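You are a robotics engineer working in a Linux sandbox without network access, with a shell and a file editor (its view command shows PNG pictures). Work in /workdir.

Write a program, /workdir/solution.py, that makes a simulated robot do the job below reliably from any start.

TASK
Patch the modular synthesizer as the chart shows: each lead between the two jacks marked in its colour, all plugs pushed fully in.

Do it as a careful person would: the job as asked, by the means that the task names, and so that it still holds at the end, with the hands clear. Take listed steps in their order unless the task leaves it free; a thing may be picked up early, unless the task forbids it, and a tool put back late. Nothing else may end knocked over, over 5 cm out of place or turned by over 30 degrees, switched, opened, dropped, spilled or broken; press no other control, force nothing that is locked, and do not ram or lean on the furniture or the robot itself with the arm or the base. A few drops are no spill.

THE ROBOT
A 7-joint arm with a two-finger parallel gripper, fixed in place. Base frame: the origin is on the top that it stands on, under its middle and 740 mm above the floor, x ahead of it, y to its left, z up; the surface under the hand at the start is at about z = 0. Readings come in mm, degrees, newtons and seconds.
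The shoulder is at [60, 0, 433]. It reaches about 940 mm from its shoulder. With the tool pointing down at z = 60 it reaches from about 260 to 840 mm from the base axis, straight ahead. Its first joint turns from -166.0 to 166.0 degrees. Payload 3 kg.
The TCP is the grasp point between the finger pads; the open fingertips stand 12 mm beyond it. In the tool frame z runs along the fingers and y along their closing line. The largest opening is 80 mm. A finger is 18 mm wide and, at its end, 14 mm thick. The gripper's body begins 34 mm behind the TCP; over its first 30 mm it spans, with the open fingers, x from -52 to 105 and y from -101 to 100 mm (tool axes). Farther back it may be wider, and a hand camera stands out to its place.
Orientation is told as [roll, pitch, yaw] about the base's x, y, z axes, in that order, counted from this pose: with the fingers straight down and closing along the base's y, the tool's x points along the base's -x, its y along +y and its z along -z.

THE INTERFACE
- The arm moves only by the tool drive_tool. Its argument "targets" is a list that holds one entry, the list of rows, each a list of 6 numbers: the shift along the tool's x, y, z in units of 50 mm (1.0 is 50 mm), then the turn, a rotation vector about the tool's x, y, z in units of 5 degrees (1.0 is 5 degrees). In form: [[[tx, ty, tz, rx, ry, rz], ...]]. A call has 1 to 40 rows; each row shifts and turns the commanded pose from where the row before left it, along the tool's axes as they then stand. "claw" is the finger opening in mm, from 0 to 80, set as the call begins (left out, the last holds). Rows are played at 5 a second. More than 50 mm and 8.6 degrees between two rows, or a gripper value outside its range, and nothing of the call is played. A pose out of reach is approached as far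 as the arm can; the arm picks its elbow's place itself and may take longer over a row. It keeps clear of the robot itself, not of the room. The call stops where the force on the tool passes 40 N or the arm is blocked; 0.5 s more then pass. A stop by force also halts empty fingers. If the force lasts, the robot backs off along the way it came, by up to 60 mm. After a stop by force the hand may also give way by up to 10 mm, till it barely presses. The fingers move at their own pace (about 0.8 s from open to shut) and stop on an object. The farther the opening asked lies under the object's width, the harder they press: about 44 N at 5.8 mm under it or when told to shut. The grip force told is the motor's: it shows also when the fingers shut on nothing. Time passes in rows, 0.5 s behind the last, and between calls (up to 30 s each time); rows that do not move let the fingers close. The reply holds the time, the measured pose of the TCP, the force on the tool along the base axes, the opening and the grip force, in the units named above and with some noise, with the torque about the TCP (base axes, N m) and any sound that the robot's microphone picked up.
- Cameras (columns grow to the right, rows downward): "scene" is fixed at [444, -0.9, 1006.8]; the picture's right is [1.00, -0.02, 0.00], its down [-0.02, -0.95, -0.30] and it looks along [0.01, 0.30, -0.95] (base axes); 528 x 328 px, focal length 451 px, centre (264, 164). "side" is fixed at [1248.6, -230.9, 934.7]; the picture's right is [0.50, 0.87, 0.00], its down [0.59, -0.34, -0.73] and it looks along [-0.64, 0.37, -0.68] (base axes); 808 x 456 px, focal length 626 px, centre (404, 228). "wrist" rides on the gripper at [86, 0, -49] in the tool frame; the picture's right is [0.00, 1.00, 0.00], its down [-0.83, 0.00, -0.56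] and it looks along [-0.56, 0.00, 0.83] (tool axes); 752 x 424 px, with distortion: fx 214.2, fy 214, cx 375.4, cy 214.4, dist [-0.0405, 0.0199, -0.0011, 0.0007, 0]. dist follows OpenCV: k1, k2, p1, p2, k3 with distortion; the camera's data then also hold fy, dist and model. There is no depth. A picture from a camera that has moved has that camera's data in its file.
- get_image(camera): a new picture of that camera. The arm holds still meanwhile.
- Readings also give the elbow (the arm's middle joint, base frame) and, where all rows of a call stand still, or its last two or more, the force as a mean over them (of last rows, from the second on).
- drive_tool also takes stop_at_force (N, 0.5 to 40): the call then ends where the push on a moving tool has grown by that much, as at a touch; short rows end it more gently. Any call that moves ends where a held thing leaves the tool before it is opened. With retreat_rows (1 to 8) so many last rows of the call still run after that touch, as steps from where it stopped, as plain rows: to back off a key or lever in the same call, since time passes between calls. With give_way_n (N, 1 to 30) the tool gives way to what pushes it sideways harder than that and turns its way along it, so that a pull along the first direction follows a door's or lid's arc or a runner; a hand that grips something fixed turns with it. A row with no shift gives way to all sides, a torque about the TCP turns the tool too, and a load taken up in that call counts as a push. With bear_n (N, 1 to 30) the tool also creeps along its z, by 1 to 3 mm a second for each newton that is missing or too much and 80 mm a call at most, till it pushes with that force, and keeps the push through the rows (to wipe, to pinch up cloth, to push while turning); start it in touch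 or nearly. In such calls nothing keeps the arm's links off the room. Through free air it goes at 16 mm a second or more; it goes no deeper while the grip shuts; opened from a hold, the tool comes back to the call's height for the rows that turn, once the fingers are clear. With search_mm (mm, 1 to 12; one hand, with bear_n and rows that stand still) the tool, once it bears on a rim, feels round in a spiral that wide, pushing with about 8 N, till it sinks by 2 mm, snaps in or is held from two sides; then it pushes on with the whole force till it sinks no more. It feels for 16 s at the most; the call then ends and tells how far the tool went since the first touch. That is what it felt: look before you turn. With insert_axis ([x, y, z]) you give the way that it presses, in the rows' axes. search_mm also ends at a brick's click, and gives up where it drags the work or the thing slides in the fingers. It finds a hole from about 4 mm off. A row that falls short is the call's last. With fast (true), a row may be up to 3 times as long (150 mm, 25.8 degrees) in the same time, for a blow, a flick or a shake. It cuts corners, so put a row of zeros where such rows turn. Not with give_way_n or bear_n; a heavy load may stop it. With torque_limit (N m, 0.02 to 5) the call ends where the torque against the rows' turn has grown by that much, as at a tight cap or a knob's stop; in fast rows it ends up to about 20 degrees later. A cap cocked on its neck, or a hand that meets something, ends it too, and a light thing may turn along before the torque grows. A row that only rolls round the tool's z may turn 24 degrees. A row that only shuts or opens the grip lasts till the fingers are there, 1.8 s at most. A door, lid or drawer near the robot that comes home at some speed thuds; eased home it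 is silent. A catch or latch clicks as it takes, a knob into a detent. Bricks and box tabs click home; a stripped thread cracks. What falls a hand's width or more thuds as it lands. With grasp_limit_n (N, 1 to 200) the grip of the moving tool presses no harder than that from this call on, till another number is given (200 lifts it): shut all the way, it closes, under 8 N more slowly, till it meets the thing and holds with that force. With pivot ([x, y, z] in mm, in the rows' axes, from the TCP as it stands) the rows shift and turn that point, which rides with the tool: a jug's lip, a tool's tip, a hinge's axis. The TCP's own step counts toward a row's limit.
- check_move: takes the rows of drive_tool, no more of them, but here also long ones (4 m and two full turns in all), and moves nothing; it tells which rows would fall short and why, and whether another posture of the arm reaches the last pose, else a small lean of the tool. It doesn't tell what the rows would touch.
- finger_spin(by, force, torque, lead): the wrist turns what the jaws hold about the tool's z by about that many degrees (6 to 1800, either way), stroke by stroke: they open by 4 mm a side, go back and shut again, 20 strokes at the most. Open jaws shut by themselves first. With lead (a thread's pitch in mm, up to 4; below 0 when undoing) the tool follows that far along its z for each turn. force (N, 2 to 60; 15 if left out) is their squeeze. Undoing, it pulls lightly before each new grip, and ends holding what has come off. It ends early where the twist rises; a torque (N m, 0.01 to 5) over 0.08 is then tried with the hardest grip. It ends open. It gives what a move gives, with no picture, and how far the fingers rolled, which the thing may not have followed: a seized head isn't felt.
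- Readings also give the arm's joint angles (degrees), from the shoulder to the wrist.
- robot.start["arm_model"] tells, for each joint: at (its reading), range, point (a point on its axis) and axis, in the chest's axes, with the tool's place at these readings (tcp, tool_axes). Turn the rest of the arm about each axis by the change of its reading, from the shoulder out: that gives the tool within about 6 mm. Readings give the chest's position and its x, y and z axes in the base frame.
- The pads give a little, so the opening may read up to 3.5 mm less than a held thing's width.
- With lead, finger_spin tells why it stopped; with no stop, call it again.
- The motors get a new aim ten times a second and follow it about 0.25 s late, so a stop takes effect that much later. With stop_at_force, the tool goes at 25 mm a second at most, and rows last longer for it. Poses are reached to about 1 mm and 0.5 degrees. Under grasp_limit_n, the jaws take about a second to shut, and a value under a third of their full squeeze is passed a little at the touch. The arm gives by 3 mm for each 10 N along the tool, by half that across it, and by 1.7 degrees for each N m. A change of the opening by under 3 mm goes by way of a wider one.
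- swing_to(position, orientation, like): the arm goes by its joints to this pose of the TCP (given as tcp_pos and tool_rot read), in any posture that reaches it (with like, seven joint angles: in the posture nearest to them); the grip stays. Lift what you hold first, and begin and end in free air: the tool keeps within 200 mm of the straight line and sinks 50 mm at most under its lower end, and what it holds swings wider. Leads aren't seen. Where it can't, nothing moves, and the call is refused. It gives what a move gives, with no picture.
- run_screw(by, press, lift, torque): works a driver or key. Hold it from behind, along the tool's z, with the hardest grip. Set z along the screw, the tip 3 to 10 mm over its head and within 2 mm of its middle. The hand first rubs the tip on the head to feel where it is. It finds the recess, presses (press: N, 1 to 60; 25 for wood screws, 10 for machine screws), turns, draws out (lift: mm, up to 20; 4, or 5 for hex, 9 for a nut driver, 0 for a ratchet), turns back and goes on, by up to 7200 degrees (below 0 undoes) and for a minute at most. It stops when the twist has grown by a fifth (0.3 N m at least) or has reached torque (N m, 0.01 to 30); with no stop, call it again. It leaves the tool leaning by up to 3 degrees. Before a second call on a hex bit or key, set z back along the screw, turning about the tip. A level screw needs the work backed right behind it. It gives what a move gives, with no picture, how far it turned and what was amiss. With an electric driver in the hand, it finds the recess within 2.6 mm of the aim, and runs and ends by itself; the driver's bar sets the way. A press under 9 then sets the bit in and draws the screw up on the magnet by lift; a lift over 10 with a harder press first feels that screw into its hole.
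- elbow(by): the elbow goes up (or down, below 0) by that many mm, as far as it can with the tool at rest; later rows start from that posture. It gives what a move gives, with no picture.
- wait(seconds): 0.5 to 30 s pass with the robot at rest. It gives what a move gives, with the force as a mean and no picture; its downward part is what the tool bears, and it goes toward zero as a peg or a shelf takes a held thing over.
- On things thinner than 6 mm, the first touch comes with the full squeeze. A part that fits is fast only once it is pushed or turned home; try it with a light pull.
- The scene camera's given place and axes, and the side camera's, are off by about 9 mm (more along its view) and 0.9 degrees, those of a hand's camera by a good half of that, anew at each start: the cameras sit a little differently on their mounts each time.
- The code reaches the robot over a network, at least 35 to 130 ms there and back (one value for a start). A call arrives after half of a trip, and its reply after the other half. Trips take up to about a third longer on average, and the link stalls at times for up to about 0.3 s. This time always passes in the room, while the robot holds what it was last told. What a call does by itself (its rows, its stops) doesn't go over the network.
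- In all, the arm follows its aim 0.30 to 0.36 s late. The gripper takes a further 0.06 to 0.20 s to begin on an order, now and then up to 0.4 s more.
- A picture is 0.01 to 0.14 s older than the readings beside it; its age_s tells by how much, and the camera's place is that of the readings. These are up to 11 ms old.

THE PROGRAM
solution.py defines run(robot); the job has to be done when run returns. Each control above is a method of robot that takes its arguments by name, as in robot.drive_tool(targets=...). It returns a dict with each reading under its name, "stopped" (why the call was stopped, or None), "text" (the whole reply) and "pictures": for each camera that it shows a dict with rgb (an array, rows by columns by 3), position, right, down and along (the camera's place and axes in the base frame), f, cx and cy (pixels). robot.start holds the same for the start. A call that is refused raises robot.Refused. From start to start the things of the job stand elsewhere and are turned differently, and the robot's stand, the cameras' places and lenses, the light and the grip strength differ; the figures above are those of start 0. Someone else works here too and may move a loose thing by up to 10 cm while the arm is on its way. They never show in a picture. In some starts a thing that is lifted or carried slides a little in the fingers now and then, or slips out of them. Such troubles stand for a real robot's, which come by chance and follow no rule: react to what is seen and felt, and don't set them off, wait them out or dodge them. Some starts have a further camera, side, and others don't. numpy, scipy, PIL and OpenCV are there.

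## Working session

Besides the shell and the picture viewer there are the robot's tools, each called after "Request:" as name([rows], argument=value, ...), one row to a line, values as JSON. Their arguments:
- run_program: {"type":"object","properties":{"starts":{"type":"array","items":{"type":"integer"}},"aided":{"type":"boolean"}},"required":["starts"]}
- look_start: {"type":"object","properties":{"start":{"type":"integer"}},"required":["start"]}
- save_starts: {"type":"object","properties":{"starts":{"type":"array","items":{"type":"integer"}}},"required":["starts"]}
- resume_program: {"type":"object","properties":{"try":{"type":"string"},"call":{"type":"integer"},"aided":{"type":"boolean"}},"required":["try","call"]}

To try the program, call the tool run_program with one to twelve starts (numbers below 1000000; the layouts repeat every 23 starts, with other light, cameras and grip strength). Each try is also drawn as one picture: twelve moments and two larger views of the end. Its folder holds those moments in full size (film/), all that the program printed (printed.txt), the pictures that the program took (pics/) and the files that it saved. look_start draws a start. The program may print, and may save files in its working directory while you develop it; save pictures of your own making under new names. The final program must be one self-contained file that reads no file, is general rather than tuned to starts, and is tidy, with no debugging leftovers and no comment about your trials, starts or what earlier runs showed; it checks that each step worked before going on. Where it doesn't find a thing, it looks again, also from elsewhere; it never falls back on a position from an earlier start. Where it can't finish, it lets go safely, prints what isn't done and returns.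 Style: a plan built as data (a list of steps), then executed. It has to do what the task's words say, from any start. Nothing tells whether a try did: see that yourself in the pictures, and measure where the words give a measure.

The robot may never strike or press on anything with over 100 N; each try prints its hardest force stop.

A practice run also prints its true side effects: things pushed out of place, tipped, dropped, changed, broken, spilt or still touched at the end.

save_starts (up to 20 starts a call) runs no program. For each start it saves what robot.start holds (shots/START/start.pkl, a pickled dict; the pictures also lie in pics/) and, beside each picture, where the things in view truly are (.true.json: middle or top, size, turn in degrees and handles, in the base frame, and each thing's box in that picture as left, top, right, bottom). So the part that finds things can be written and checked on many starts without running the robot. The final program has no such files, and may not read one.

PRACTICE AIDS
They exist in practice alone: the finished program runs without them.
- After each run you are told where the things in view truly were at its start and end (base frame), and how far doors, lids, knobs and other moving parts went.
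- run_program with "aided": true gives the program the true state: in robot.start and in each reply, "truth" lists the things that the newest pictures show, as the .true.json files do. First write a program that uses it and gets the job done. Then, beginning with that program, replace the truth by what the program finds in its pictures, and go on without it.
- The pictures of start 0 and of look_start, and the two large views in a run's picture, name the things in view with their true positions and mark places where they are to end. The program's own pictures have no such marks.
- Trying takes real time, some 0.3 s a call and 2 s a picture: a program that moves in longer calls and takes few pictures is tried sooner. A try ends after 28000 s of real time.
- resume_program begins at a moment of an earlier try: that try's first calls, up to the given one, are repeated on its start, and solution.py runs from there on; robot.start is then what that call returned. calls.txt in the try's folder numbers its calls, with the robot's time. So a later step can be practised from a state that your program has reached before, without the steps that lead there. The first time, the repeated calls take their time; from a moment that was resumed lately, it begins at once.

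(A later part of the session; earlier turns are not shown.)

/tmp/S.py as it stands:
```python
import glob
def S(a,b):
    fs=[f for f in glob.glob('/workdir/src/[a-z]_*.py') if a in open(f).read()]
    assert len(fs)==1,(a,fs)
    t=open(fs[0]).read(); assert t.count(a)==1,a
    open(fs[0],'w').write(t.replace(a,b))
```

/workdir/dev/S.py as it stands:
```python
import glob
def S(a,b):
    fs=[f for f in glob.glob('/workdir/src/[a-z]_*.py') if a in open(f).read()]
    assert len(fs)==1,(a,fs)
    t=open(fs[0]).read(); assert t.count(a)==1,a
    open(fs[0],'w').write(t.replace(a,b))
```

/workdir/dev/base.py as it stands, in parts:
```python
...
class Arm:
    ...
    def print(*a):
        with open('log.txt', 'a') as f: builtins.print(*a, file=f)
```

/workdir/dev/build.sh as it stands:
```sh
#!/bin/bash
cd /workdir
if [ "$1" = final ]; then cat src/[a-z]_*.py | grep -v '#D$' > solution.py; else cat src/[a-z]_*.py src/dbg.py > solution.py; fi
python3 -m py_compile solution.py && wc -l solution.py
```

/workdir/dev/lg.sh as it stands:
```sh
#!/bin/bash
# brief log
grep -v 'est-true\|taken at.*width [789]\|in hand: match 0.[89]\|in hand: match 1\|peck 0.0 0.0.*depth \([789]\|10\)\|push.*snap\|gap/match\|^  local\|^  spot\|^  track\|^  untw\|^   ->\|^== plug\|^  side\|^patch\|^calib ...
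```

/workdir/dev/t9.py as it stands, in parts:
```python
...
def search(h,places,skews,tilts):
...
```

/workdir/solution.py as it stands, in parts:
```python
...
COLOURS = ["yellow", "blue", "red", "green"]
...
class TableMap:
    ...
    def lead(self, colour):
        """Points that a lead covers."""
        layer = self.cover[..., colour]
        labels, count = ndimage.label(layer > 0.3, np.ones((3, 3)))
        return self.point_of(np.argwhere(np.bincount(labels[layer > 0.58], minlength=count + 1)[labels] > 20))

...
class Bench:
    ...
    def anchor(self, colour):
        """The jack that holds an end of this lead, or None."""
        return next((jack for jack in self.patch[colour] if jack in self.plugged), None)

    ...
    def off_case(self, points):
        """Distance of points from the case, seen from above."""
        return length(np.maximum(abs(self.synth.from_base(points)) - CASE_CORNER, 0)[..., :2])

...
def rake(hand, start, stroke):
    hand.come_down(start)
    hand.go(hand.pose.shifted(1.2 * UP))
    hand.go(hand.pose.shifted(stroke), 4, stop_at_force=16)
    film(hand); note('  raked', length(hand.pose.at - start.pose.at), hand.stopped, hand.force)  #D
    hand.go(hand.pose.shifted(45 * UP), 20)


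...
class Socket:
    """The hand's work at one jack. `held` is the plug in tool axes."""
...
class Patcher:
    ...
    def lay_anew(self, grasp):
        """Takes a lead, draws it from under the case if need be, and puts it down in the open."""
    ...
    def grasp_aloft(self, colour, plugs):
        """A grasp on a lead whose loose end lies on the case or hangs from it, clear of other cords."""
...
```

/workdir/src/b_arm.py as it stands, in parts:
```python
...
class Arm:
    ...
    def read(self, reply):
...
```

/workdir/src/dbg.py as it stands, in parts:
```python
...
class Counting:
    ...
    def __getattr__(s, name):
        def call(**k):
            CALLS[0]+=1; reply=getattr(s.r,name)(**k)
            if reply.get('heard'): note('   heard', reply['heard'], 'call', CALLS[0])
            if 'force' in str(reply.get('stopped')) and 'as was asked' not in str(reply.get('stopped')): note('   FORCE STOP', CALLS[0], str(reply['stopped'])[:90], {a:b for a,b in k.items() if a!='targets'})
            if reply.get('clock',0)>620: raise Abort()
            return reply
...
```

```bash
cd /workdir && python3 - <<'EOF'
import glob,re
n=0
for f in sorted(glob.glob('runs/0[1234]*/log.txt')):
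    if int(f.split('/')[1][:3])<20: continue
    L=open(f).read().splitlines()
    for i,l in enumerate(L):
        if l.startswith('  grasp'):
            blk=[];nxt=''
            for m in L[i+1:]:
                if ' open [' in m: nxt=m;break
                blk.append(m)
            b='\n'.join(blk)
            w=re.search(r'width ([\d.]+)',b); g=re.search(r'grasp (\w+) (\w+).*turn (-?\d+) tilt (-?\d+)',l)
            if w and 0.4<float(w.group(1))<3.5:
                print(f.split('/')[1].replace('start',''),*g.groups(),'w',w.group(1),'pull' if 'pull at' in b else '', 'SLIP' if 'left the tool' in b else 'TROUBLE' if 'TROUBLE' in b else '', 'thud' if 'thud' in b else '', 'survey' if 'full survey' in b else '', '|', re.sub(r' t=.*','',nxt).replace(', ',',')[:70])
EOF
dev/lg.sh 037_start107 150 | head -24
```

```text
020_10 yellow cord 0 0 w 2.5  TROUBLE   | yellow open [0,2] [([-188,-144,5],-49,-1)]
020_10 yellow cord 215 0 w 2.5   thud  | yellow open [2] [([45,-238,5],-53,-1)]
020_17 yellow cord 0 18 w 1.7 pull    | yellow open [0,2] [([125,-361,5],1,-2),([92,-375,4],-2,-4)]
021_10 yellow cord 0 0 w 2.7     | yellow open [0,2] [([181,-268,4],70,0),([150,-296,4],58,0)]
021_11 red cord 180 46 w 1.3     | red open [3,6] [([140,-224,6],97,3),([130,-235,7],84,5)]
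021_11 red cord 0 0 w 2.8     | red open [3,6] [([142,-184,4],124,-2),([126,-169,5],140,-2)]
021_11 red cord 0 0 w 2.7     | red open [3,6] [([140,-269,5],57,-1),([148,-250,5],73,0)]
021_11 red cord 0 0 w 2.8     | red open [3,6] [([204,-245,6],94,3),([202,-262,5],87,3)]
021_8 yellow cord 0 0 w 2.7 pull    | yellow open [0,2] [([-31,-193,6],53,-3),([109,-269,4],83,-2)]
022_32 yellow cord 180 35 w 2.0     | yellow open [0,2] [([215,-236,5],96,-1),([207,-282,3],87,-3)]
022_34 red cord 180 46 w 1.9     | red open [3,6] [([106,-258,4],68,0),([159,-228,4],68,-1)]
022_35 red cord 180 46 w 1.0    survey | red open [3,6] []
022_35 red cord 0 0 w 2.7     | red open [3,6] [([-39,-263,6],126,0),([-84,-257,6],148,0)]
022_37 red cord -20 18 w 2.5     | red open [6] [([21,-228,4],-104,-3)]
022_38 red cord 180 35 w 1.7     | red open [3,6] [([138,-189,5],156,-1),([139,-167,3],143,-5)]
022_38 red cord 180 0 w 2.8     | red open [3,6] [([-41,-258,6],-31,4),([311,-229,4],62,2)]
022_38 green cord 0 35 w 2.9     | green open [5,7] [([0,-255,5],178,-5),([304,-302,4],84,1)]
022_41 yellow cord 0 35 w 2.0 pull    | yellow open [0,2] [([30,-355,5],-64,-10),([251,-350,3],-8,5)]
024_16 yellow cord 0 46 w 1.4 pull    | yellow open [0,2] [([115,-385,4],-28,0),([72,-375,6],-128,0)]
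024_41 yellow plug 228 46 w 1.9 pull    | yellow open [0,2] [([148,-250,5],149,-5),([-114,-238,5],-153,0)]
025_18 yellow plug 228 46 w 2.0 pull    | yellow open [0,2] [([-64,-196,5],-120,-5),([300,-253,4],130,0)]
026_49 green cord 200 35 w 2.1     | green open [7] [([-85,-268,5],-70,-2)]
026_50 green cord 0 0 w 1.9     | green open [5,7] [([-191,-194,4],-99,0),([225,-187,4],92,0)]
026_54 green cord 180 18 w 2.5 pull    | green open [5,7] [([38,-291,5],74,0),([126,-247,5],95,0)]
026_55 yellow cord 180 35 w 2.4     | yellow open [0,2] [([167,-156,4],140,0),([219,-208,5],120,0)]
026_56 yellow cord 180 35 w 1.5     | yellow open [0,2] [([183,-331,5],73,0),([211,-330,5],58,0)]
026_56 yellow cord 0 0 w 2.4    survey | yellow open [0,2] [([65,-203,6],56,0)]
026_57 red cord 180 46 w 1.0     | red open [3,6] [([108,-193,5],145,0),([171,-196,5],131,0)]
028_58 red cord 180 46 w 1.2     | red open [3,6] [([177,-440,5],-20,0),([107,-300,2],-118,-6)]
028_58 red cord 0 0 w 2.9 pull  thud survey | red open [3,6] [([232,23,4],150,-2),([-24,68,8],70,6)]
028_58 red cord -48 0 w 2.1 pull    | red open [3,6] [([71,-413,5],65,0),([-77,-187,6],163,0)]
028_59 yellow plug 0 18 w 2.4 pull    | yellow open [0,2] [([-55,-312,5],-42,0),([314,-213,5],64,0)]
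028_59 green cord 180 35 w 2.1     | green open [5,7] [([163,-274,6],110,0),([-11,-330,6],-95,0)]
028_61 red cord 180 35 w 2.1     | red open [3,6] [([101,-229,6],128,0),([5,-303,9],116,6)]
028_62 yellow cord 20 18 w 1.1 pull    | yellow open [0,2] [([113,-369,7],-56,-3),([55,-380,6],-111,0)]
028_63 yellow cord 35 46 w 3.2 pull    | yellow open [0,2] [([322,-173,6],168,0),([307,-155,6],176,0)]
028_63 yellow cord 0 0 w 2.4     | yellow open [0,2] [([260,-260,4],85,0),([190,-260,2],77,0)]
028_65 red cord 180 18 w 2.6     | red open [3,6] [([134,-254,5],138,0)]
029_59 yellow plug 0 18 w 2.4 pull    | yellow open [0,2] [([295,-293,5],17,-7),([16,-266,5],4,0)]
029_63 yellow cord 0 46 w 2.8 pull    | yellow open [0,2] [([226,-382,3],23,0),([275,-357,4],53,0)]
029_69 yellow cord 0 35 w 2.7    survey | yellow open [2] [([-33,-11,57],-72,0)]
035_64 red plug 0 0 w 2.8    survey | red open [6] []
035_64 red plug 180 0 w 3.2  TROUBLE   | red open [6] [([-77,-105,10],-69,0)]
035_71 blue cord 0 35 w 2.1 pull    | blue open [1,4] [([289,-282,4],56,0),([255,-243,5],52,0)]
035_77 green cord 0 -22 w 1.4 pull    | green open [5,7] [([137,-247,4],95,0),([41,-263,6],92,0)]
035_78 yellow cord 180 35 w 1.8     | yellow open [0,2] [([150,-146,6],148,0),([189,-183,5],133,0)]
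035_86 yellow cord 0 46 w 2.5 pull    | yellow open [0,2] [([183,-347,6],25,0),([206,-344,5],32,0)]
035_86 yellow cord 0 0 w 2.1     | yellow open [0,2] [([217,-372,6],63,0),([193,-311,6],81,0)]
035_86 yellow cord 145 46 w 2.4     | yellow open [2] [([-16,-309,5],29,0)]
035_87 yellow plug 215 46 w 1.9 pull    | yellow open [0,2] [([226,-269,4],140,0),([-60,-182,5],-147,0)]
035_89 yellow plug 132 18 w 2.4 pull    | yellow open [0,2] [([157,-293,6],-92,0),([410,-12,5],124,0)]
037_101 yellow cord 180 35 w 2.2     | yellow open [0,2] [([185,-303,4],-35,0),([215,-315,4],-30,0)]
037_102 yellow cord 180 46 w 1.5     | yellow open [0,2] [([107,-354,5],73,0),([201,-301,5],97,0)]
037_102 blue cord 200 46 w 1.8     | blue open [4] [([67,-286,6],20,0)]
037_103 red cord 180 35 w 0.6     | red open [3,6] [([361,-160,0],-141,-6)]
037_103 red cord 0 0 w 2.2     | red open [3,6] [([45,-253,6],175,0),([225,-152,5],120,0)]
037_103 red cord 0 0 w 3.4     | red open [6] [([-136,-227,5],-54,0)]
037_104 red cord 180 46 w 1.4     | red open [3,6] [([101,-393,4],-40,0),([49,-342,5],-61,0)]
037_107 red cord 180 35 w 0.6    survey | red open [3,6] [([-224,153,10],-145,0),([-233,158,4],25,0)]
037_107 red cord 0 18 w 2.6 pull   survey | red open [3,6] []
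037_108 red cord 48 -22 w 1.4     | red open [6] [([-341,-93,4],-59,0)]
037_111 red cord 160 35 w 2.8 pull    | red open [3,6] [([-34,-294,6],102,0),([136,-337,5],118,0)]
037_111 green cord 215 46 w 2.6     | green open [7] [([-119,-196,5],-102,0)]
038_107 blue cord 0 0 w 2.3     | blue open [1,4] [([-50,-106,4],-79,0),([-46,-128,5],-82,0)]
038_107 blue cord 0 18 w 1.9 pull    | blue open [1,4] [([153,-222,6],106,0),([138,-147,6],121,0)]
038_109 blue cord 0 0 w 2.0     | blue open [1,4] [([-39,-125,4],4,0),([-17,-131,7],38,-3)]
038_109 yellow cord -48 46 w 1.5     | blue open [1,4] [([-55,-118,5],-91,0),([-43,-153,6],-53,0)]
038_13 blue cord 0 0 w 2.9     | blue open [1,4] [([-38,-89,4],-100,0)]
038_13 blue cord -20 35 w 2.2 pull  thud survey | blue open [1,4] [([156,181,5],-112,0)]
040_117 blue cord 0 0 w 2.6     | blue open [1,4] [([350,-161,4],121,0),([23,-141,7],-145,0)]
040_120 red cord 0 -22 w 1.8     | red open [3,6] [([-140,-274,7],-35,0),([124,-185,5],129,0)]
040_132 yellow cord 0 46 w 1.5 pull   survey | yellow open [0,2] [([485,23,2],121,-6),([-345,311,1],-159,-6)]
040_132 yellow plug 0 0 w 1.3  SLIP   | yellow open [2] [([-22,-193,5],85,0)]
043_202 yellow plug 0 0 w 2.4 pull TROUBLE   | yellow open [0,2] [([15,-64,7],147,0)]
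yellow open [0,2] [([-78,-197,6],26,-3),([-114,-215,6],25,-4)] t=47 c39 map01
 grasp yellow plug [ -94 -165 9.] turn 0 tilt 0
 taken at [-0.6 -0.8 0.2] z 12.5 width 5.0
 pull at [-133 -74 0.] from z 91,0 45 past 0
 TROUBLE the arm fell short of a pose t=106 c60
 TROUBLE in let_go the arm fell short of a pose
 synth moved [-0.3 -2.5 0.9] 0.70
 forces 92:0 91:0 105:1 144:6/0.7 109:0 180:7/1.3 140:0 213:7/1.2 178:0 255:7/0.8 218:0 289:0
yellow open [0,2] [([-137,-143,5],20,0),([-147,66,3],101,-4)] t=139 c76 map02
 grasp yellow plug [-150 -109 5.] turn 180 tilt 35
 taken at [0.8 0.5 0.1] z 15.4 width 4.1
 pull at [-160 -70 0.] from z 93,121 35 past 66
 forces 95:0 93:0 108:0 143:0 179:0 218:0 254:0 294:0 327:0 363:0 404:0 437:0 478:0
yellow open [0,2] [([-67,-290,6],-53,0),([282,-277,2],37,-5)] t=233 c118 map03
== put the synthesizer back
order [0,2,3,6,5,7,1,4]
yellow open [0,2] [([-68,-290,5],-53,0),([282,-277,2],38,-5)] t=246 c127 map04
 TROUBLE the plug cannot be picked up as it lies t=254 c134
yellow open [0,2] [([-68,-290,6],-53,0),([282,-277,2],37,-5)] t=268 c146 map05
 grasp yellow plug [ -56 -281 6.] turn 0 tilt 0
yellow open [0,2] [([207,-306,7],6,-2),([-29,-138,8],-29,0)] t=314 c171 map06
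 heard snap call 208
yellow open [2] [([-94,-164,7],-24,0)] t=388 c216 map07
 grasp yellow plug [ -88 -151 8.] turn 0 tilt 0
```

```bash
cd /workdir && python3 - <<'EOF'
exec(open('/workdir/dev/S.py').read())
S("""        if len(plugs) == 2 and sum(bench.off_case(bench.table.lead(colour)) == 0) < 150:
            return None
""","")
S("""        hand, anchor = self.hand, self.bench.anchor(colour)
        socket = None if anchor is None else Socket(self.eyes, colour, anchor)
""","""        hand, bench, anchor = self.hand, self.bench, self.bench.anchor(colour)
        socket = None if anchor is None else Socket(self.eyes, colour, anchor)
        seems_flat = anchor is None and plugs and sum(bench.off_case(bench.table.lead(colour)) == 0) < 150
""")
S("                     or self.grasp_aloft(colour, plugs)):","                     or not seems_flat and self.grasp_aloft(colour, plugs)):")
S("""            rake(hand, *stroke)
""","""            rake(hand, *stroke)
        elif grasp := seems_flat and self.grasp_aloft(colour, plugs):
            self.lay_anew(grasp)
""")
S("""                reason = str(trouble)
""","""                reason = str(trouble)
                print(f"Setback with the {COLOURS[colour]} lead: {reason}.")
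""")
EOF
dev/build.sh; grep -A26 'def rearrange' solution.py | cut -c1-140; sed -i 's/>620: raise/>470: raise/' src/dbg.py; dev/build.sh
```

```text
2179 solution.py
    def rearrange(self, colour, plugs):
        """Does the simplest thing that gets a lead to lie better."""
        hand, bench, anchor = self.hand, self.bench, self.bench.anchor(colour)
        socket = None if anchor is None else Socket(self.eyes, colour, anchor)
        seems_flat = anchor is None and plugs and sum(bench.off_case(bench.table.lead(colour)) == 0) < 150
        if grasp := (self.clean_grasp(colour, plugs) or self.grasp_on_neighbour(colour)
                     or not seems_flat and self.grasp_aloft(colour, plugs)):
            self.lay_anew(grasp)
        elif socket and socket.sides() and self.unplugged.count(anchor) < 2:
            note('  UNPLUG', anchor)  #D
            self.unplugged.append(anchor)
            if socket.unplug():
                self.left_at[colour] = trail_toward(hand, anchor)
            socket.plug_in()
        elif grasp := first(hand.any_grasp(colour, places_on(plugs), litter=litter) for litter in (50, 110, np.inf)):
            self.lay_anew(grasp)
        elif stroke := find_stroke(hand, colour):
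            rake(hand, *stroke)
        elif grasp := seems_flat and self.grasp_aloft(colour, plugs):
            self.lay_anew(grasp)
        else:
            hand.failed.clear()
            raise Trouble("the lead cannot be taken anywhere")

    def free(self, colour):
        """Gets a lead out from under the case."""
        def attempt(plugs):
2179 solution.py
```

Request:
resume_program(try="041_start202", call=154, aided=false)

```text
start 202: the program ran to its end; ended at 473 s after 104 calls; force stops 0; side effects: none; picture: runs/045_start202/film.png
truly, at the start (base frame, mm): yellow patch lead middle [171.0, -187.0, 2.0]; yellow plug middle [67.0, -135.0, 5.0], turned 73.0 degrees; yellow plug middle [55.0, -173.0, 5.0], turned 73.0 degrees; blue patch lead middle [154.0, -597.0, 2.0]; blue plug middle [39.0, -566.0, 5.0], turned 91.0 degrees; blue plug middle [40.0, -606.0, 5.0], turned 91.0 degrees; red patch lead middle [357.0, -1.0, 2.0]; red plug middle [240.0, 7.0, 5.0], turned 96.0 degrees; red plug middle [244.0, -32.0, 5.0], turned 96.0 degrees; green patch lead middle [247.0, -515.0, 2.0]; green plug middle [131.0, -527.0, 5.0], turned 106.0 degrees; green plug middle [142.0, -566.0, 5.0], turned 106.0 degrees; patch chart middle [510.0, -326.0, 133.0], turned -91.0 degrees
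truly, at the end (base frame, mm): yellow patch lead middle [-75.0, -453.0, 15.0]; yellow plug middle [-43.0, -629.0, 7.0], turned -150.0 degrees; yellow plug middle [-3.0, -300.0, 5.0], turned 95.0 degrees; blue patch lead middle [154.0, -597.0, 2.0]; blue plug middle [39.0, -566.0, 5.0], turned 91.0 degrees; blue plug middle [40.0, -606.0, 5.0], turned 91.0 degrees; red patch lead middle [357.0, -1.0, 2.0]; red plug middle [240.0, 7.0, 5.0], turned 96.0 degrees; red plug middle [244.0, -32.0, 5.0], turned 96.0 degrees; green patch lead middle [247.0, -515.0, 2.0]; green plug middle [131.0, -527.0, 5.0], turned 106.0 degrees; green plug middle [142.0, -565.0, 5.0], turned 106.0 degrees; modular synthesizer middle [194.0, -325.0, 34.0], turned -72.0 degrees; orange block middle [162.0, -760.0, 30.0], turned -85.0 degrees; teal block middle [252.0, -760.0, 45.0], turned -91.0 degrees
```

```bash
cd /workdir && sed -i 's/LIMIT=4/LIMIT=14/; s/>470: raise/>2600: raise/' src/dbg.py; dev/build.sh final; awk 'length>120' solution.py; grep -nE 'note\(|TRUTH|#D|pickle|SHARE|FORCES' solution.py; md5sum solution.py; diff old/final10_run041.py solution.py
```

```text
2077 solution.py
07161754cc5538833b632daace281b66  solution.py
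842c842,843
<         return PANEL_Z if self.off_case(point) == 0 else 0.0
---
>         """Height of what the fingers meet when they come down from this point."""
>         return PANEL_Z if self.off_case(point) <= (15 if point[2] > PANEL_Z + 3 else 0) else 0.0
1789a1791
>                 print(f"Setback with the {COLOURS[colour]} lead: {reason}.")
1850,1851d1851
<         if bench.anchor(colour) is None and sum(bench.off_case(bench.table.lead(colour)) == 0) < 150 and plugs:
<             return None
1859c1859
<         hand, anchor = self.hand, self.bench.anchor(colour)
---
>         hand, bench, anchor = self.hand, self.bench, self.bench.anchor(colour)
1860a1861
>         seems_flat = anchor is None and plugs and sum(bench.off_case(bench.table.lead(colour)) == 0) < 150
1862c1863
<                      or self.grasp_aloft(colour, plugs)):
---
>                      or not seems_flat and self.grasp_aloft(colour, plugs)):
1872a1874,1875
>         elif grasp := seems_flat and self.grasp_aloft(colour, plugs):
>             self.lay_anew(grasp)
```

Request:
run_program(starts=[212,213,214,215,216,217,218,219,220,221,222,223], aided=false)

```text
start 212: the program ran to its end; ended at 861 s after 511 calls; force stops 0; side effects: none; picture: runs/046_start212/film.png
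truly, at the start (base frame, mm): yellow patch lead middle [331.0, 238.0, 2.0]; yellow plug middle [261.0, 144.0, 5.0], turned 153.0 degrees; yellow plug middle [297.0, 126.0, 5.0], turned 153.0 degrees; blue patch lead middle [741.0, 242.0, 2.0]; blue plug middle [753.0, 125.0, 5.0], turned -165.0 degrees; blue plug middle [791.0, 135.0, 5.0], turned -165.0 degrees; red patch lead middle [165.0, 340.0, 2.0]; red plug middle [122.0, 231.0, 5.0], turned 168.0 degrees; red plug middle [161.0, 222.0, 5.0], turned 168.0 degrees; green patch lead middle [619.0, 217.0, 2.0]; green plug middle [597.0, 100.0, 5.0], turned -162.0 degrees; green plug middle [635.0, 112.0, 5.0], turned -162.0 degrees; modular synthesizer middle [444.0, 323.0, 34.0], turned 11.0 degrees
truly, at the end (base frame, mm): yellow patch lead middle [336.0, 255.0, 82.0]; yellow plug middle [353.0, 226.0, 63.0], turned -28.0 degrees; yellow plug middle [420.0, 248.0, 63.0], turned -70.0 degrees; blue patch lead middle [380.0, 243.0, 84.0]; blue plug middle [387.0, 237.0, 63.0], turned -166.0 degrees; blue plug middle [486.0, 271.0, 63.0], turned -35.0 degrees; red patch lead middle [469.0, 244.0, 67.0]; red plug middle [453.0, 260.0, 63.0], turned -61.0 degrees; red plug middle [552.0, 293.0, 63.0], turned -84.0 degrees; green patch lead middle [590.0, 283.0, 65.0]; green plug middle [519.0, 282.0, 63.0], turned 170.0 degrees; green plug middle [586.0, 304.0, 63.0], turned -141.0 degrees; modular synthesizer middle [455.0, 309.0, 34.0], turned 19.0 degrees
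All leads are patched.

start 213: the program ran to its end; ended at 906 s after 512 calls; force stops 1, the hardest at 40 N; side effects: none; picture: runs/046_start213/film.png
truly, at the start (base frame, mm): yellow patch lead middle [196.0, 437.0, 2.0]; yellow plug middle [183.0, 321.0, 5.0], turned -177.0 degrees; yellow plug middle [223.0, 323.0, 5.0], turned -177.0 degrees; blue patch lead middle [600.0, 200.0, 2.0]; blue plug middle [617.0, 84.0, 5.0], turned -162.0 degrees; blue plug middle [655.0, 97.0, 5.0], turned -162.0 degrees; red patch lead middle [174.0, 201.0, 2.0]; red plug middle [208.0, 89.0, 5.0], turned -153.0 degrees; red plug middle [244.0, 107.0, 5.0], turned -153.0 degrees; green patch lead middle [656.0, 305.0, 2.0]; green plug middle [664.0, 188.0, 5.0], turned -167.0 degrees; green plug middle [703.0, 197.0, 5.0], turned -167.0 degrees; modular synthesizer middle [452.0, 290.0, 34.0], turned 1.0 degrees; patch chart middle [520.0, 530.0, 133.0], turned 3.0 degrees
truly, at the end (base frame, mm): yellow patch lead middle [366.0, 308.0, 131.0]; yellow plug middle [405.0, 248.0, 63.0], turned 136.0 degrees; yellow plug middle [335.0, 244.0, 63.0], turned 177.0 degrees; blue patch lead middle [422.0, 272.0, 93.0]; blue plug middle [370.0, 246.0, 63.0], turned 103.0 degrees; blue plug middle [475.0, 252.0, 63.0], turned -18.0 degrees; red patch lead middle [441.0, 238.0, 75.0]; red plug middle [544.0, 256.0, 63.0], turned 96.0 degrees; red plug middle [440.0, 249.0, 63.0], turned -163.0 degrees; green patch lead middle [563.0, 244.0, 69.0]; green plug middle [579.0, 258.0, 63.0], turned 151.0 degrees; green plug middle [510.0, 253.0, 63.0], turned -177.0 degrees; modular synthesizer middle [454.0, 296.0, 34.0], turned 3.0 degrees
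All leads are patched.

start 214: the program ran to its end; ended at 892 s after 526 calls; force stops 0; side effects: none; picture: runs/046_start214/film.png
truly, at the start (base frame, mm): yellow patch lead middle [266.0, 115.0, 2.0]; yellow plug middle [208.0, 13.0, 5.0], turned 160.0 degrees; yellow plug middle [246.0, 0.0, 5.0], turned 160.0 degrees; blue patch lead middle [515.0, -320.0, 2.0]; blue plug middle [398.0, -334.0, 5.0], turned 106.0 degrees; blue plug middle [409.0, -372.0, 5.0], turned 106.0 degrees; red patch lead middle [351.0, 214.0, 3.0]; red plug middle [236.0, 187.0, 5.0], turned 114.0 degrees; red plug middle [259.0, 139.0, 6.0], turned 118.0 degrees; green patch lead middle [479.0, -142.0, 2.0]; green plug middle [392.0, -221.0, 5.0], turned 142.0 degrees; green plug middle [424.0, -245.0, 5.0], turned 142.0 degrees; modular synthesizer middle [461.0, -47.0, 34.0], turned -46.0 degrees; patch chart middle [685.0, 29.0, 133.0], turned -51.0 degrees; teal block middle [751.0, -395.0, 45.0], turned -46.0 degrees; orange block middle [687.0, -458.0, 30.0], turned -40.0 degrees
truly, at the end (base frame, mm): yellow patch lead middle [365.0, -40.0, 64.0]; yellow plug middle [342.0, 9.0, 63.0], turned -23.0 degrees; yellow plug middle [390.0, -42.0, 63.0], turned -154.0 degrees; blue patch lead middle [456.0, -14.0, 83.0]; blue plug middle [366.0, -16.0, 63.0], turned 134.0 degrees; blue plug middle [439.0, -92.0, 63.0], turned -179.0 degrees; red patch lead middle [455.0, -137.0, 65.0]; red plug middle [415.0, -67.0, 63.0], turned 138.0 degrees; red plug middle [487.0, -143.0, 63.0], turned 172.0 degrees; green patch lead middle [531.0, -106.0, 119.0]; green plug middle [512.0, -168.0, 63.0], turned -34.0 degrees; green plug middle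 [463.0, -117.0, 63.0], turned -118.0 degrees
All leads are patched.

start 215: the program ran to its end; ended at 1241 s after 708 calls; force stops 0; side effects: none; picture: runs/046_start215/film.png
truly, at the start (base frame, mm): yellow patch lead middle [319.0, 217.0, 2.0]; yellow plug middle [284.0, 105.0, 5.0], turned 172.0 degrees; yellow plug middle [323.0, 100.0, 5.0], turned 172.0 degrees; blue patch lead middle [650.0, 196.0, 2.0]; blue plug middle [694.0, 87.0, 5.0], turned -148.0 degrees; blue plug middle [728.0, 108.0, 5.0], turned -148.0 degrees; red patch lead middle [154.0, 377.0, 2.0]; red plug middle [154.0, 273.0, 5.0], turned -165.0 degrees; red plug middle [192.0, 283.0, 5.0], turned -165.0 degrees; green patch lead middle [631.0, 326.0, 3.0]; green plug middle [650.0, 209.0, 5.0], turned -163.0 degrees; green plug middle [694.0, 228.0, 5.0], turned -157.0 degrees; modular synthesizer middle [450.0, 259.0, 34.0], turned -9.0 degrees; patch chart middle [319.0, 528.0, 133.0], turned 1.0 degrees
truly, at the end (base frame, mm): yellow patch lead middle [350.0, 250.0, 101.0]; yellow plug middle [322.0, 230.0, 63.0], turned -79.0 degrees; yellow plug middle [391.0, 220.0, 63.0], turned -125.0 degrees; blue patch lead middle [404.0, 209.0, 84.0]; blue plug middle [461.0, 210.0, 63.0], turned 89.0 degrees; blue plug middle [357.0, 225.0, 63.0], turned -179.0 degrees; red patch lead middle [508.0, 227.0, 87.0]; red plug middle [530.0, 200.0, 63.0], turned -4.0 degrees; red plug middle [426.0, 215.0, 63.0], turned 169.0 degrees; green patch lead middle [512.0, 259.0, 83.0]; green plug middle [495.0, 205.0, 63.0], turned 167.0 degrees; green plug middle [564.0, 195.0, 63.0], turned -91.0 degrees; modular synthesizer middle [450.0, 258.0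, 34.0], turned -8.0 degrees
Setback with the blue lead: the tip did not find the hole.
Could not plug the blue lead into jack 5: the arm fell short of a pose.
All leads are patched.

start 216: the program ran to its end; ended at 1295 s after 784 calls; force stops 0; side effects: none; picture: runs/046_start216/film.png
truly, at the start (base frame, mm): yellow patch lead middle [216.0, 322.0, 2.0]; yellow plug middle [194.0, 207.0, 5.0], turned 179.0 degrees; yellow plug middle [234.0, 206.0, 5.0], turned 179.0 degrees; blue patch lead middle [624.0, 234.0, 2.0]; blue plug middle [652.0, 120.0, 5.0], turned -156.0 degrees; blue plug middle [689.0, 136.0, 5.0], turned -156.0 degrees; red patch lead middle [100.0, 381.0, 2.0]; red plug middle [108.0, 264.0, 5.0], turned -166.0 degrees; red plug middle [147.0, 273.0, 5.0], turned -166.0 degrees; green patch lead middle [618.0, 237.0, 5.0]; green plug middle [536.0, 150.0, 5.0], turned 165.0 degrees; green plug middle [575.0, 140.0, 5.0], turned 165.0 degrees; modular synthesizer middle [433.0, 293.0, 34.0], turned -1.0 degrees
truly, at the end (base frame, mm): yellow patch lead middle [394.0, 238.0, 72.0]; yellow plug middle [310.0, 250.0, 63.0], turned 96.0 degrees; yellow plug middle [380.0, 249.0, 63.0], turned -135.0 degrees; blue patch lead middle [408.0, 304.0, 96.0]; blue plug middle [450.0, 247.0, 63.0], turned 43.0 degrees; blue plug middle [345.0, 250.0, 63.0], turned -178.0 degrees; red patch lead middle [486.0, 244.0, 84.0]; red plug middle [520.0, 245.0, 63.0], turned 38.0 degrees; red plug middle [415.0, 248.0, 63.0], turned 178.0 degrees; green patch lead middle [575.0, 275.0, 94.0]; green plug middle [485.0, 246.0, 63.0], turned -178.0 degrees; green plug middle [555.0, 244.0, 63.0], turned 136.0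 degrees; modular synthesizer middle [433.0, 293.0, 34.0], turned -2.0 degrees
Setback with the green lead: the plug has shifted in the fingers.
Setback with the yellow lead: the synthesizer is not where it was.
Setback with the yellow lead: the synthesizer is not where it was.
All leads are patched.

start 217: the program ran to its end; ended at 934 s after 544 calls; force stops 0; side effects: none; picture: runs/046_start217/film.png
truly, at the start (base frame, mm): yellow patch lead middle [170.0, 274.0, 2.0]; yellow plug middle [171.0, 157.0, 5.0], turned -170.0 degrees; yellow plug middle [210.0, 164.0, 5.0], turned -170.0 degrees; blue patch lead middle [644.0, 241.0, 4.0]; blue plug middle [670.0, 124.0, 5.0], turned -162.0 degrees; blue plug middle [701.0, 143.0, 5.0], turned -161.0 degrees; red patch lead middle [215.0, 189.0, 3.0]; red plug middle [193.0, 77.0, 5.0], turned 171.0 degrees; red plug middle [233.0, 71.0, 5.0], turned 171.0 degrees; green patch lead middle [594.0, 186.0, 2.0]; green plug middle [508.0, 106.0, 5.0], turned 143.0 degrees; green plug middle [540.0, 82.0, 5.0], turned 143.0 degrees; modular synthesizer middle [400.0, 306.0, 34.0], turned -6.0 degrees
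truly, at the end (base frame, mm): yellow patch lead middle [275.0, 265.0, 59.0]; yellow plug middle [343.0, 266.0, 63.0], turned 134.0 degrees; yellow plug middle [273.0, 273.0, 63.0], turned 17.0 degrees; blue patch lead middle [401.0, 305.0, 95.0]; blue plug middle [308.0, 269.0, 63.0], turned -130.0 degrees; blue plug middle [412.0, 258.0, 63.0], turned 151.0 degrees; red patch lead middle [416.0, 248.0, 73.0]; red plug middle [378.0, 262.0, 63.0], turned 153.0 degrees; red plug middle [482.0, 252.0, 63.0], turned -128.0 degrees; green patch lead middle [495.0, 319.0, 106.0]; green plug middle [517.0, 248.0, 63.0], turned 64.0 degrees; green plug middle [447.0, 255.0, 63.0], turned 179.0 degrees
Setback with the red lead: the arm fell short of a pose.
Setback with the red lead: the hand met something above the lead.
All leads are patched.

start 218: the program ran to its end; ended at 979 s after 585 calls; force stops 0; side effects: none; picture: runs/046_start218/film.png
truly, at the start (base frame, mm): yellow patch lead middle [168.0, 379.0, 2.0]; yellow plug middle [215.0, 272.0, 5.0], turned -147.0 degrees; yellow plug middle [249.0, 294.0, 5.0], turned -147.0 degrees; blue patch lead middle [712.0, 212.0, 2.0]; blue plug middle [677.0, 100.0, 5.0], turned 172.0 degrees; blue plug middle [716.0, 95.0, 5.0], turned 172.0 degrees; red patch lead middle [151.0, 208.0, 2.0]; red plug middle [175.0, 93.0, 5.0], turned -158.0 degrees; red plug middle [212.0, 108.0, 5.0], turned -158.0 degrees; green patch lead middle [563.0, 196.0, 2.0]; green plug middle [556.0, 79.0, 5.0], turned -174.0 degrees; green plug middle [596.0, 83.0, 5.0], turned -174.0 degrees; patch chart middle [344.0, 589.0, 133.0], turned -4.0 degrees
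truly, at the end (base frame, mm): yellow patch lead middle [339.0, 208.0, 63.0]; yellow plug middle [389.0, 218.0, 63.0], turned -109.0 degrees; yellow plug middle [321.0, 236.0, 63.0], turned -173.0 degrees; blue patch lead middle [416.0, 200.0, 75.0]; blue plug middle [355.0, 227.0, 63.0], turned 169.0 degrees; blue plug middle [457.0, 200.0, 63.0], turned -132.0 degrees; red patch lead middle [446.0, 182.0, 69.0]; red plug middle [423.0, 209.0, 63.0], turned 177.0 degrees; red plug middle [524.0, 182.0, 63.0], turned -97.0 degrees; green patch lead middle [508.0, 166.0, 77.0]; green plug middle [490.0, 191.0, 63.0], turned -165.0 degrees; green plug middle [558.0, 174.0, 63.0], turned -148.0 degrees
Setback with the green lead: the plug cannot be picked up as it lies.
Setback with the red lead: the fingers missed the lead.
All leads are patched.

start 219: the program ran to its end; ended at 1035 s after 605 calls; force stops 0; side effects: none; picture: runs/046_start219/film.png
truly, at the start (base frame, mm): yellow patch lead middle [306.0, 242.0, 2.0]; yellow plug middle [293.0, 152.0, 5.0], turned 146.0 degrees; yellow plug middle [326.0, 129.0, 5.0], turned 146.0 degrees; blue patch lead middle [725.0, 359.0, 2.0]; blue plug middle [760.0, 247.0, 5.0], turned -153.0 degrees; blue plug middle [796.0, 265.0, 5.0], turned -153.0 degrees; red patch lead middle [138.0, 206.0, 2.0]; red plug middle [168.0, 93.0, 5.0], turned -155.0 degrees; red plug middle [205.0, 110.0, 5.0], turned -155.0 degrees; green patch lead middle [634.0, 254.0, 3.0]; green plug middle [607.0, 140.0, 5.0], turned 177.0 degrees; green plug middle [647.0, 138.0, 5.0], turned 177.0 degrees; modular synthesizer middle [452.0, 344.0, 34.0], turned 19.0 degrees; patch chart middle [462.0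, 608.0, 133.0], turned 1.0 degrees
truly, at the end (base frame, mm): yellow patch lead middle [427.0, 321.0, 100.0]; yellow plug middle [417.0, 282.0, 63.0], turned 29.0 degrees; yellow plug middle [351.0, 260.0, 63.0], turned 53.0 degrees; blue patch lead middle [432.0, 259.0, 64.0]; blue plug middle [384.0, 271.0, 63.0], turned -156.0 degrees; blue plug middle [483.0, 305.0, 63.0], turned -8.0 degrees; red patch lead middle [488.0, 281.0, 65.0]; red plug middle [450.0, 293.0, 63.0], turned -152.0 degrees; red plug middle [549.0, 327.0, 63.0], turned -19.0 degrees; green patch lead middle [536.0, 300.0, 57.0]; green plug middle [517.0, 316.0, 63.0], turned -170.0 degrees; green plug middle [583.0, 338.0, 63.0], turned -116.0 degrees; modular synthesizer middle [452.0, 342.0, 34.0], turned 19.0 degrees
Setback with the red lead: the fingers missed the lead.
Setback with the red lead: the hand was stopped on its way (stopped in row 26: the held thing left the tool; the commanded pose is now the measured one).
All leads are patched.

start 220: the program ran to its end; ended at 1063 s after 592 calls; force stops 0; side effects: none; picture: runs/046_start220/film.png
truly, at the start (base frame, mm): yellow patch lead middle [376.0, -51.0, 2.0]; yellow plug middle [264.0, -84.0, 5.0], turned 116.0 degrees; yellow plug middle [281.0, -120.0, 5.0], turned 116.0 degrees; blue patch lead middle [672.0, -330.0, 2.0]; blue plug middle [567.0, -384.0, 5.0], turned 153.0 degrees; blue plug middle [603.0, -402.0, 5.0], turned 153.0 degrees; red patch lead middle [338.0, 37.0, 2.0]; red plug middle [221.0, 30.0, 5.0], turned 103.0 degrees; red plug middle [230.0, -9.0, 5.0], turned 103.0 degrees; green patch lead middle [760.0, -189.0, 2.0]; green plug middle [669.0, -263.0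, 5.0], turned 139.0 degrees; green plug middle [699.0, -289.0, 5.0], turned 139.0 degrees; modular synthesizer middle [535.0, -106.0, 34.0], turned -64.0 degrees; patch chart middle [676.0, 110.0, 133.0], turned -43.0 degrees
truly, at the end (base frame, mm): yellow patch lead middle [479.0, -105.0, 80.0]; yellow plug middle [459.0, -98.0, 63.0], turned 41.0 degrees; yellow plug middle [422.0, -38.0, 63.0], turned 73.0 degrees; blue patch lead middle [529.0, -102.0, 92.0]; blue plug middle [496.0, -157.0, 63.0], turned -12.0 degrees; blue plug middle [440.0, -68.0, 63.0], turned 129.0 degrees; red patch lead middle [496.0, -185.0, 66.0]; red plug middle [533.0, -216.0, 63.0], turned -14.0 degrees; red plug middle [477.0, -127.0, 63.0], turned 125.0 degrees; green patch lead middle [497.0, -202.0, 69.0]; green plug middle [514.0, -187.0, 63.0], turned 120.0 degrees; green plug middle [551.0, -246.0, 63.0], turned 176.0 degrees; modular synthesizer middle [525.0, -118.0, 34.0], turned -58.0 degrees
All leads are patched.

start 221: the program ran to its end; ended at 1159 s after 729 calls; force stops 1, the hardest at 40 N; side effects: none; picture: runs/046_start221/film.png
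truly, at the start (base frame, mm): yellow patch lead middle [186.0, 184.0, 2.0]; yellow plug middle [220.0, 72.0, 5.0], turned -153.0 degrees; yellow plug middle [256.0, 90.0, 5.0], turned -153.0 degrees; blue patch lead middle [699.0, 432.0, 2.0]; blue plug middle [668.0, 319.0, 5.0], turned 174.0 degrees; blue plug middle [707.0, 315.0, 5.0], turned 174.0 degrees; red patch lead middle [121.0, 439.0, 2.0]; red plug middle [38.0, 356.0, 5.0], turned 145.0 degrees; red plug middle [71.0, 333.0, 5.0], turned 145.0 degrees; green patch lead middle [615.0, 272.0, 2.0]; green plug middle [547.0, 181.0, 5.0], turned 146.0 degrees; green plug middle [580.0, 158.0, 5.0], turned 146.0 degrees; modular synthesizer middle [390.0, 312.0, 34.0], turned -6.0 degrees
truly, at the end (base frame, mm): yellow patch lead middle [255.0, 263.0, 64.0]; yellow plug middle [263.0, 278.0, 63.0], turned -171.0 degrees; yellow plug middle [333.0, 271.0, 63.0], turned -80.0 degrees; blue patch lead middle [314.0, 252.0, 63.0]; blue plug middle [298.0, 275.0, 63.0], turned -165.0 degrees; blue plug middle [403.0, 264.0, 63.0], turned -90.0 degrees; red patch lead middle [380.0, 233.0, 80.0]; red plug middle [368.0, 268.0, 63.0], turned 173.0 degrees; red plug middle [472.0, 258.0, 63.0], turned 73.0 degrees; green patch lead middle [473.0, 304.0, 76.0]; green plug middle [507.0, 254.0, 63.0], turned -49.0 degrees; green plug middle [438.0, 261.0, 63.0], turned -175.0 degrees
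Setback with the yellow lead: the plug cannot be picked up as it lies.
Setback with the red lead: the fingers missed the lead.
Setback with the red lead: the hand met something above the lead.
All leads are patched.

start 222: the program ran to its end; ended at 1174 s after 666 calls; force stops 0; side effects: none; picture: runs/046_start222/film.png
truly, at the start (base frame, mm): yellow patch lead middle [288.0, 220.0, 2.0]; yellow plug middle [317.0, 107.0, 5.0], turned -156.0 degrees; yellow plug middle [353.0, 123.0, 5.0], turned -156.0 degrees; blue patch lead middle [737.0, 265.0, 2.0]; blue plug middle [743.0, 145.0, 5.0], turned -156.0 degrees; blue plug middle [779.0, 162.0, 5.0], turned -156.0 degrees; red patch lead middle [205.0, 274.0, 2.0]; red plug middle [185.0, 158.0, 5.0], turned -180.0 degrees; red plug middle [225.0, 159.0, 5.0], turned -180.0 degrees; green patch lead middle [669.0, 438.0, 2.0]; green plug middle [661.0, 320.0, 5.0], turned -173.0 degrees; green plug middle [700.0, 326.0, 5.0], turned -173.0 degrees; modular synthesizer middle [441.0, 310.0, 34.0], turned -2.0 degrees; patch chart middle [418.0, 569.0, 133.0], turned 1.0 degrees
truly, at the end (base frame, mm): yellow patch lead middle [345.0, 252.0, 74.0]; yellow plug middle [318.0, 262.0, 63.0], turned 28.0 degrees; yellow plug middle [388.0, 261.0, 63.0], turned -47.0 degrees; blue patch lead middle [380.0, 236.0, 62.0]; blue plug middle [353.0, 261.0, 63.0], turned -161.0 degrees; blue plug middle [458.0, 260.0, 63.0], turned -20.0 degrees; red patch lead middle [475.0, 244.0, 74.0]; red plug middle [528.0, 260.0, 63.0], turned 163.0 degrees; red plug middle [423.0, 261.0, 63.0], turned 14.0 degrees; green patch lead middle [543.0, 329.0, 112.0]; green plug middle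 [493.0, 260.0, 63.0], turned -177.0 degrees; green plug middle [563.0, 260.0, 63.0], turned -120.0 degrees; modular synthesizer middle [441.0, 307.0, 34.0], turned 0.0 degrees
Setback with the yellow lead: the arm fell short of a pose.
Setback with the red lead: the plug is no longer where it was.
All leads are patched.

start 223: the program ran to its end; ended at 1512 s after 835 calls; force stops 1, the hardest at 40 N; side effects: none; picture: runs/046_start223/film.png
truly, at the start (base frame, mm): yellow patch lead middle [206.0, -120.0, 2.0]; yellow plug middle [100.0, -170.0, 5.0], turned 125.0 degrees; yellow plug middle [123.0, -203.0, 5.0], turned 125.0 degrees; blue patch lead middle [270.0, -550.0, 2.0]; blue plug middle [155.0, -575.0, 5.0], turned 112.0 degrees; blue plug middle [170.0, -612.0, 5.0], turned 112.0 degrees; red patch lead middle [342.0, 89.0, 2.0]; red plug middle [225.0, 77.0, 5.0], turned 106.0 degrees; red plug middle [236.0, 38.0, 5.0], turned 106.0 degrees; green patch lead middle [170.0, -488.0, 2.0]; green plug middle [68.0, -430.0, 5.0], turned 70.0 degrees; green plug middle [55.0, -468.0, 5.0], turned 70.0 degrees; modular synthesizer middle [274.0, -302.0, 34.0], turned -92.0 degrees
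truly, at the end (base frame, mm): yellow patch lead middle [352.0, -201.0, 100.0]; yellow plug middle [338.0, -160.0, 63.0], turned 77.0 degrees; yellow plug middle [310.0, -223.0, 63.0], turned -80.0 degrees; blue patch lead middle [350.0, -277.0, 86.0]; blue plug middle [281.0, -288.0, 63.0], turned -138.0 degrees; blue plug middle [324.0, -191.0, 63.0], turned 97.0 degrees; red patch lead middle [312.0, -275.0, 97.0]; red plug middle [253.0, -351.0, 63.0], turned 171.0 degrees; red plug middle [295.0, -255.0, 63.0], turned 178.0 degrees; green patch lead middle [289.0, -406.0, 82.0]; green plug middle [267.0, -319.0, 63.0], turned 66.0 degrees; green plug middle [238.0, -383.0, 63.0], turned 130.0 degrees
Setback with the yellow lead: the cord did not come out from under the case (stopped in row 7: the held thing left the tool; the commanded pose is now the measured one).
Setback with the yellow lead: the cord jams under the case.
Setback with the red lead: the hand was stopped on its way (stopped in row 3: the force on the tool changed by as much as was asked; the commanded pose now lies on the row's line, as far along as the tool got).
Setback with the red lead: the hand was stopped on its way (stopped in row 1: the force on the tool changed by as much as was asked; the commanded pose now lies on the row's line, as far along as the tool got).
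Could not put the synthesizer back: the fingers cannot push it far enough.
Could not put the synthesizer back: the fingers cannot push it far enough.
Could not put the synthesizer back: the fingers cannot push it far enough.
All leads are patched.
```

View /workdir/runs/046_start223/film.png

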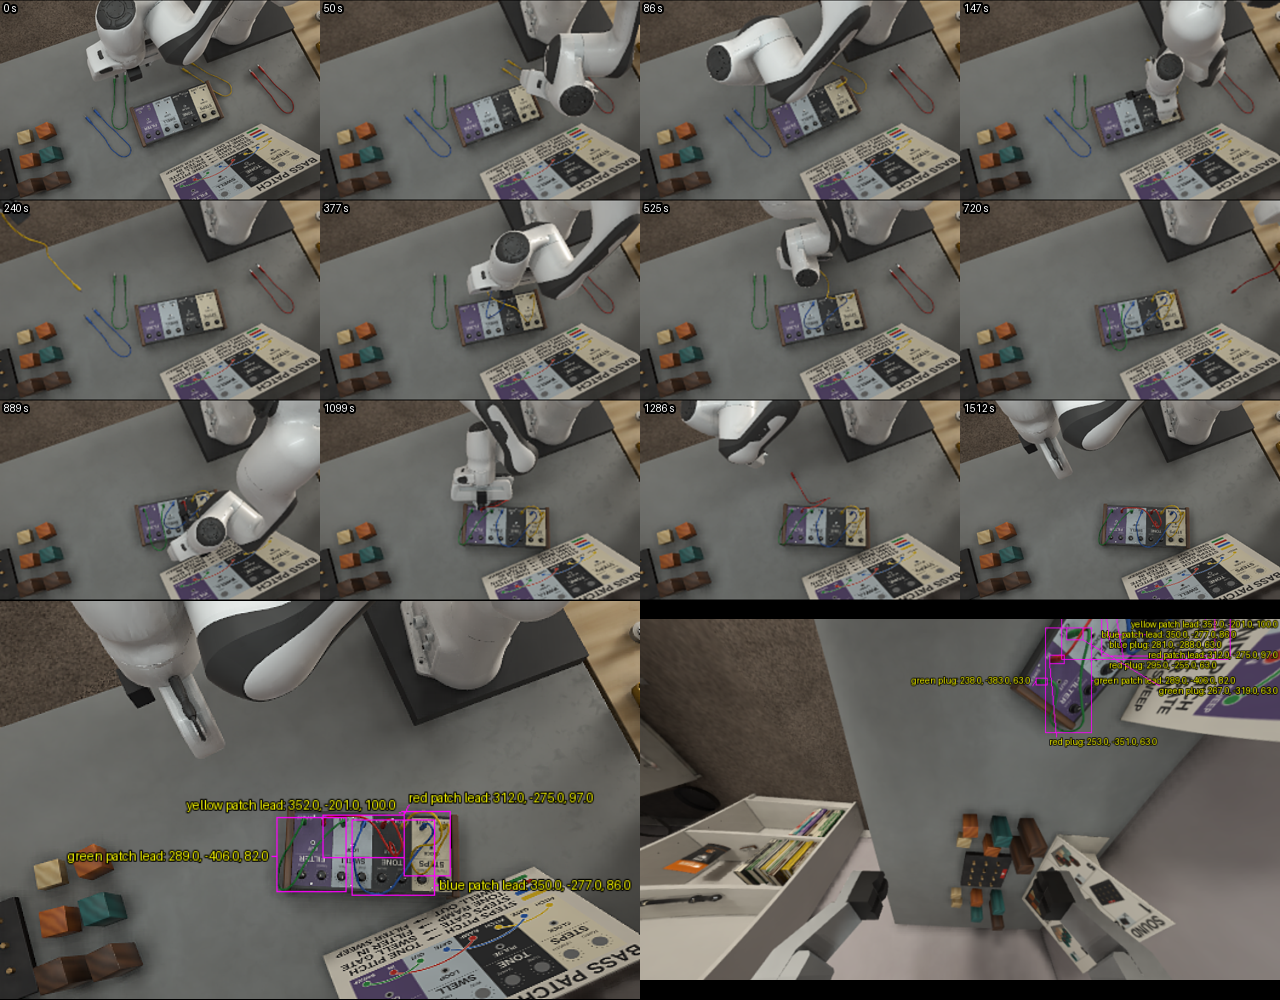

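```bash
cd /workdir; cp solution.py old/final11_run046.py; cp -r src old/src11; sed -n 36,300p runs/046_start223/calls.txt | awk '$4!="check_move"{printf "%s:%d%s ",$1,$2,substr($4,1,1)}'
```

```text
36:47g 38:49d 39:49g 42:56d 43:60d 44:63d 45:65d 46:68d 48:71d 49:74d 50:76d 51:79d 52:81d 53:83d 55:86d 56:86g 58:89d 59:89g 61:92d 62:92g 65:97d 66:101d 67:103d 68:105d 69:108d 71:111d 72:113d 73:119d 74:121d 75:123d 76:124d 77:127d 79:129d 80:129g 82:132d 83:133g 85:135d 86:135g 89:142d 90:146d 91:149d 92:151d 93:154d 95:157d 96:161d 97:164d 98:167d 99:172d 100:178d 101:183d 102:189d 103:193d 105:196d 106:199d 107:202d 108:205d 109:208d 110:211d 111:213d 112:216d 113:219d 115:222d 116:224s 117:225s 119:228d 120:230s 121:232s 122:233s 125:239d 126:242d 127:247d 128:251d 129:253d 130:254d 132:259d 133:259g 135:262d 136:263g 138:265d 139:265g 141:269d 142:269g 144:272d 145:272g 148:279d 149:279g 151:281d 152:281g 155:283d 156:287d 157:290d 158:292d 159:294d 162:303d 164:306d 167:309d 168:309g 169:310d 170:313d 171:314d 172:319d 173:323d 174:325d 175:326d 177:333d 178:333g 180:335d 181:335g 184:341d 185:341g 187:343d 188:343g 191:346d 192:350d 193:353d 194:355d 195:357d 197:361d 199:365d 202:370d 203:373d 204:377d 206:379d 209:382d 210:382g 211:384d 212:386d 213:388d 214:389d 215:394d 216:397d 217:399d 218:401d 220:407d 221:407g 223:410d 224:410g 227:415d 228:415g 230:417d 231:418g 234:420d 235:424d 236:428d 237:430d 238:433d 240:436d 243:439d 244:439g 245:441d 246:443d 247:445d 248:450d 249:453d 250:455d 251:457d 253:462d 254:463g 256:465d 257:465g 260:470d 261:474d 262:477d 263:479d 264:482d 265:483s 266:485s 267:487s 270:491d 271:498d 272:500d 273:502d 274:504d 276:508d 277:508g 279:511d 280:511g 283:516d 284:516g 286:518d 287:518g 290:521d 291:525d 292:528d 293:530d 294:533d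 296:537d 299:542d 300:542g 
```

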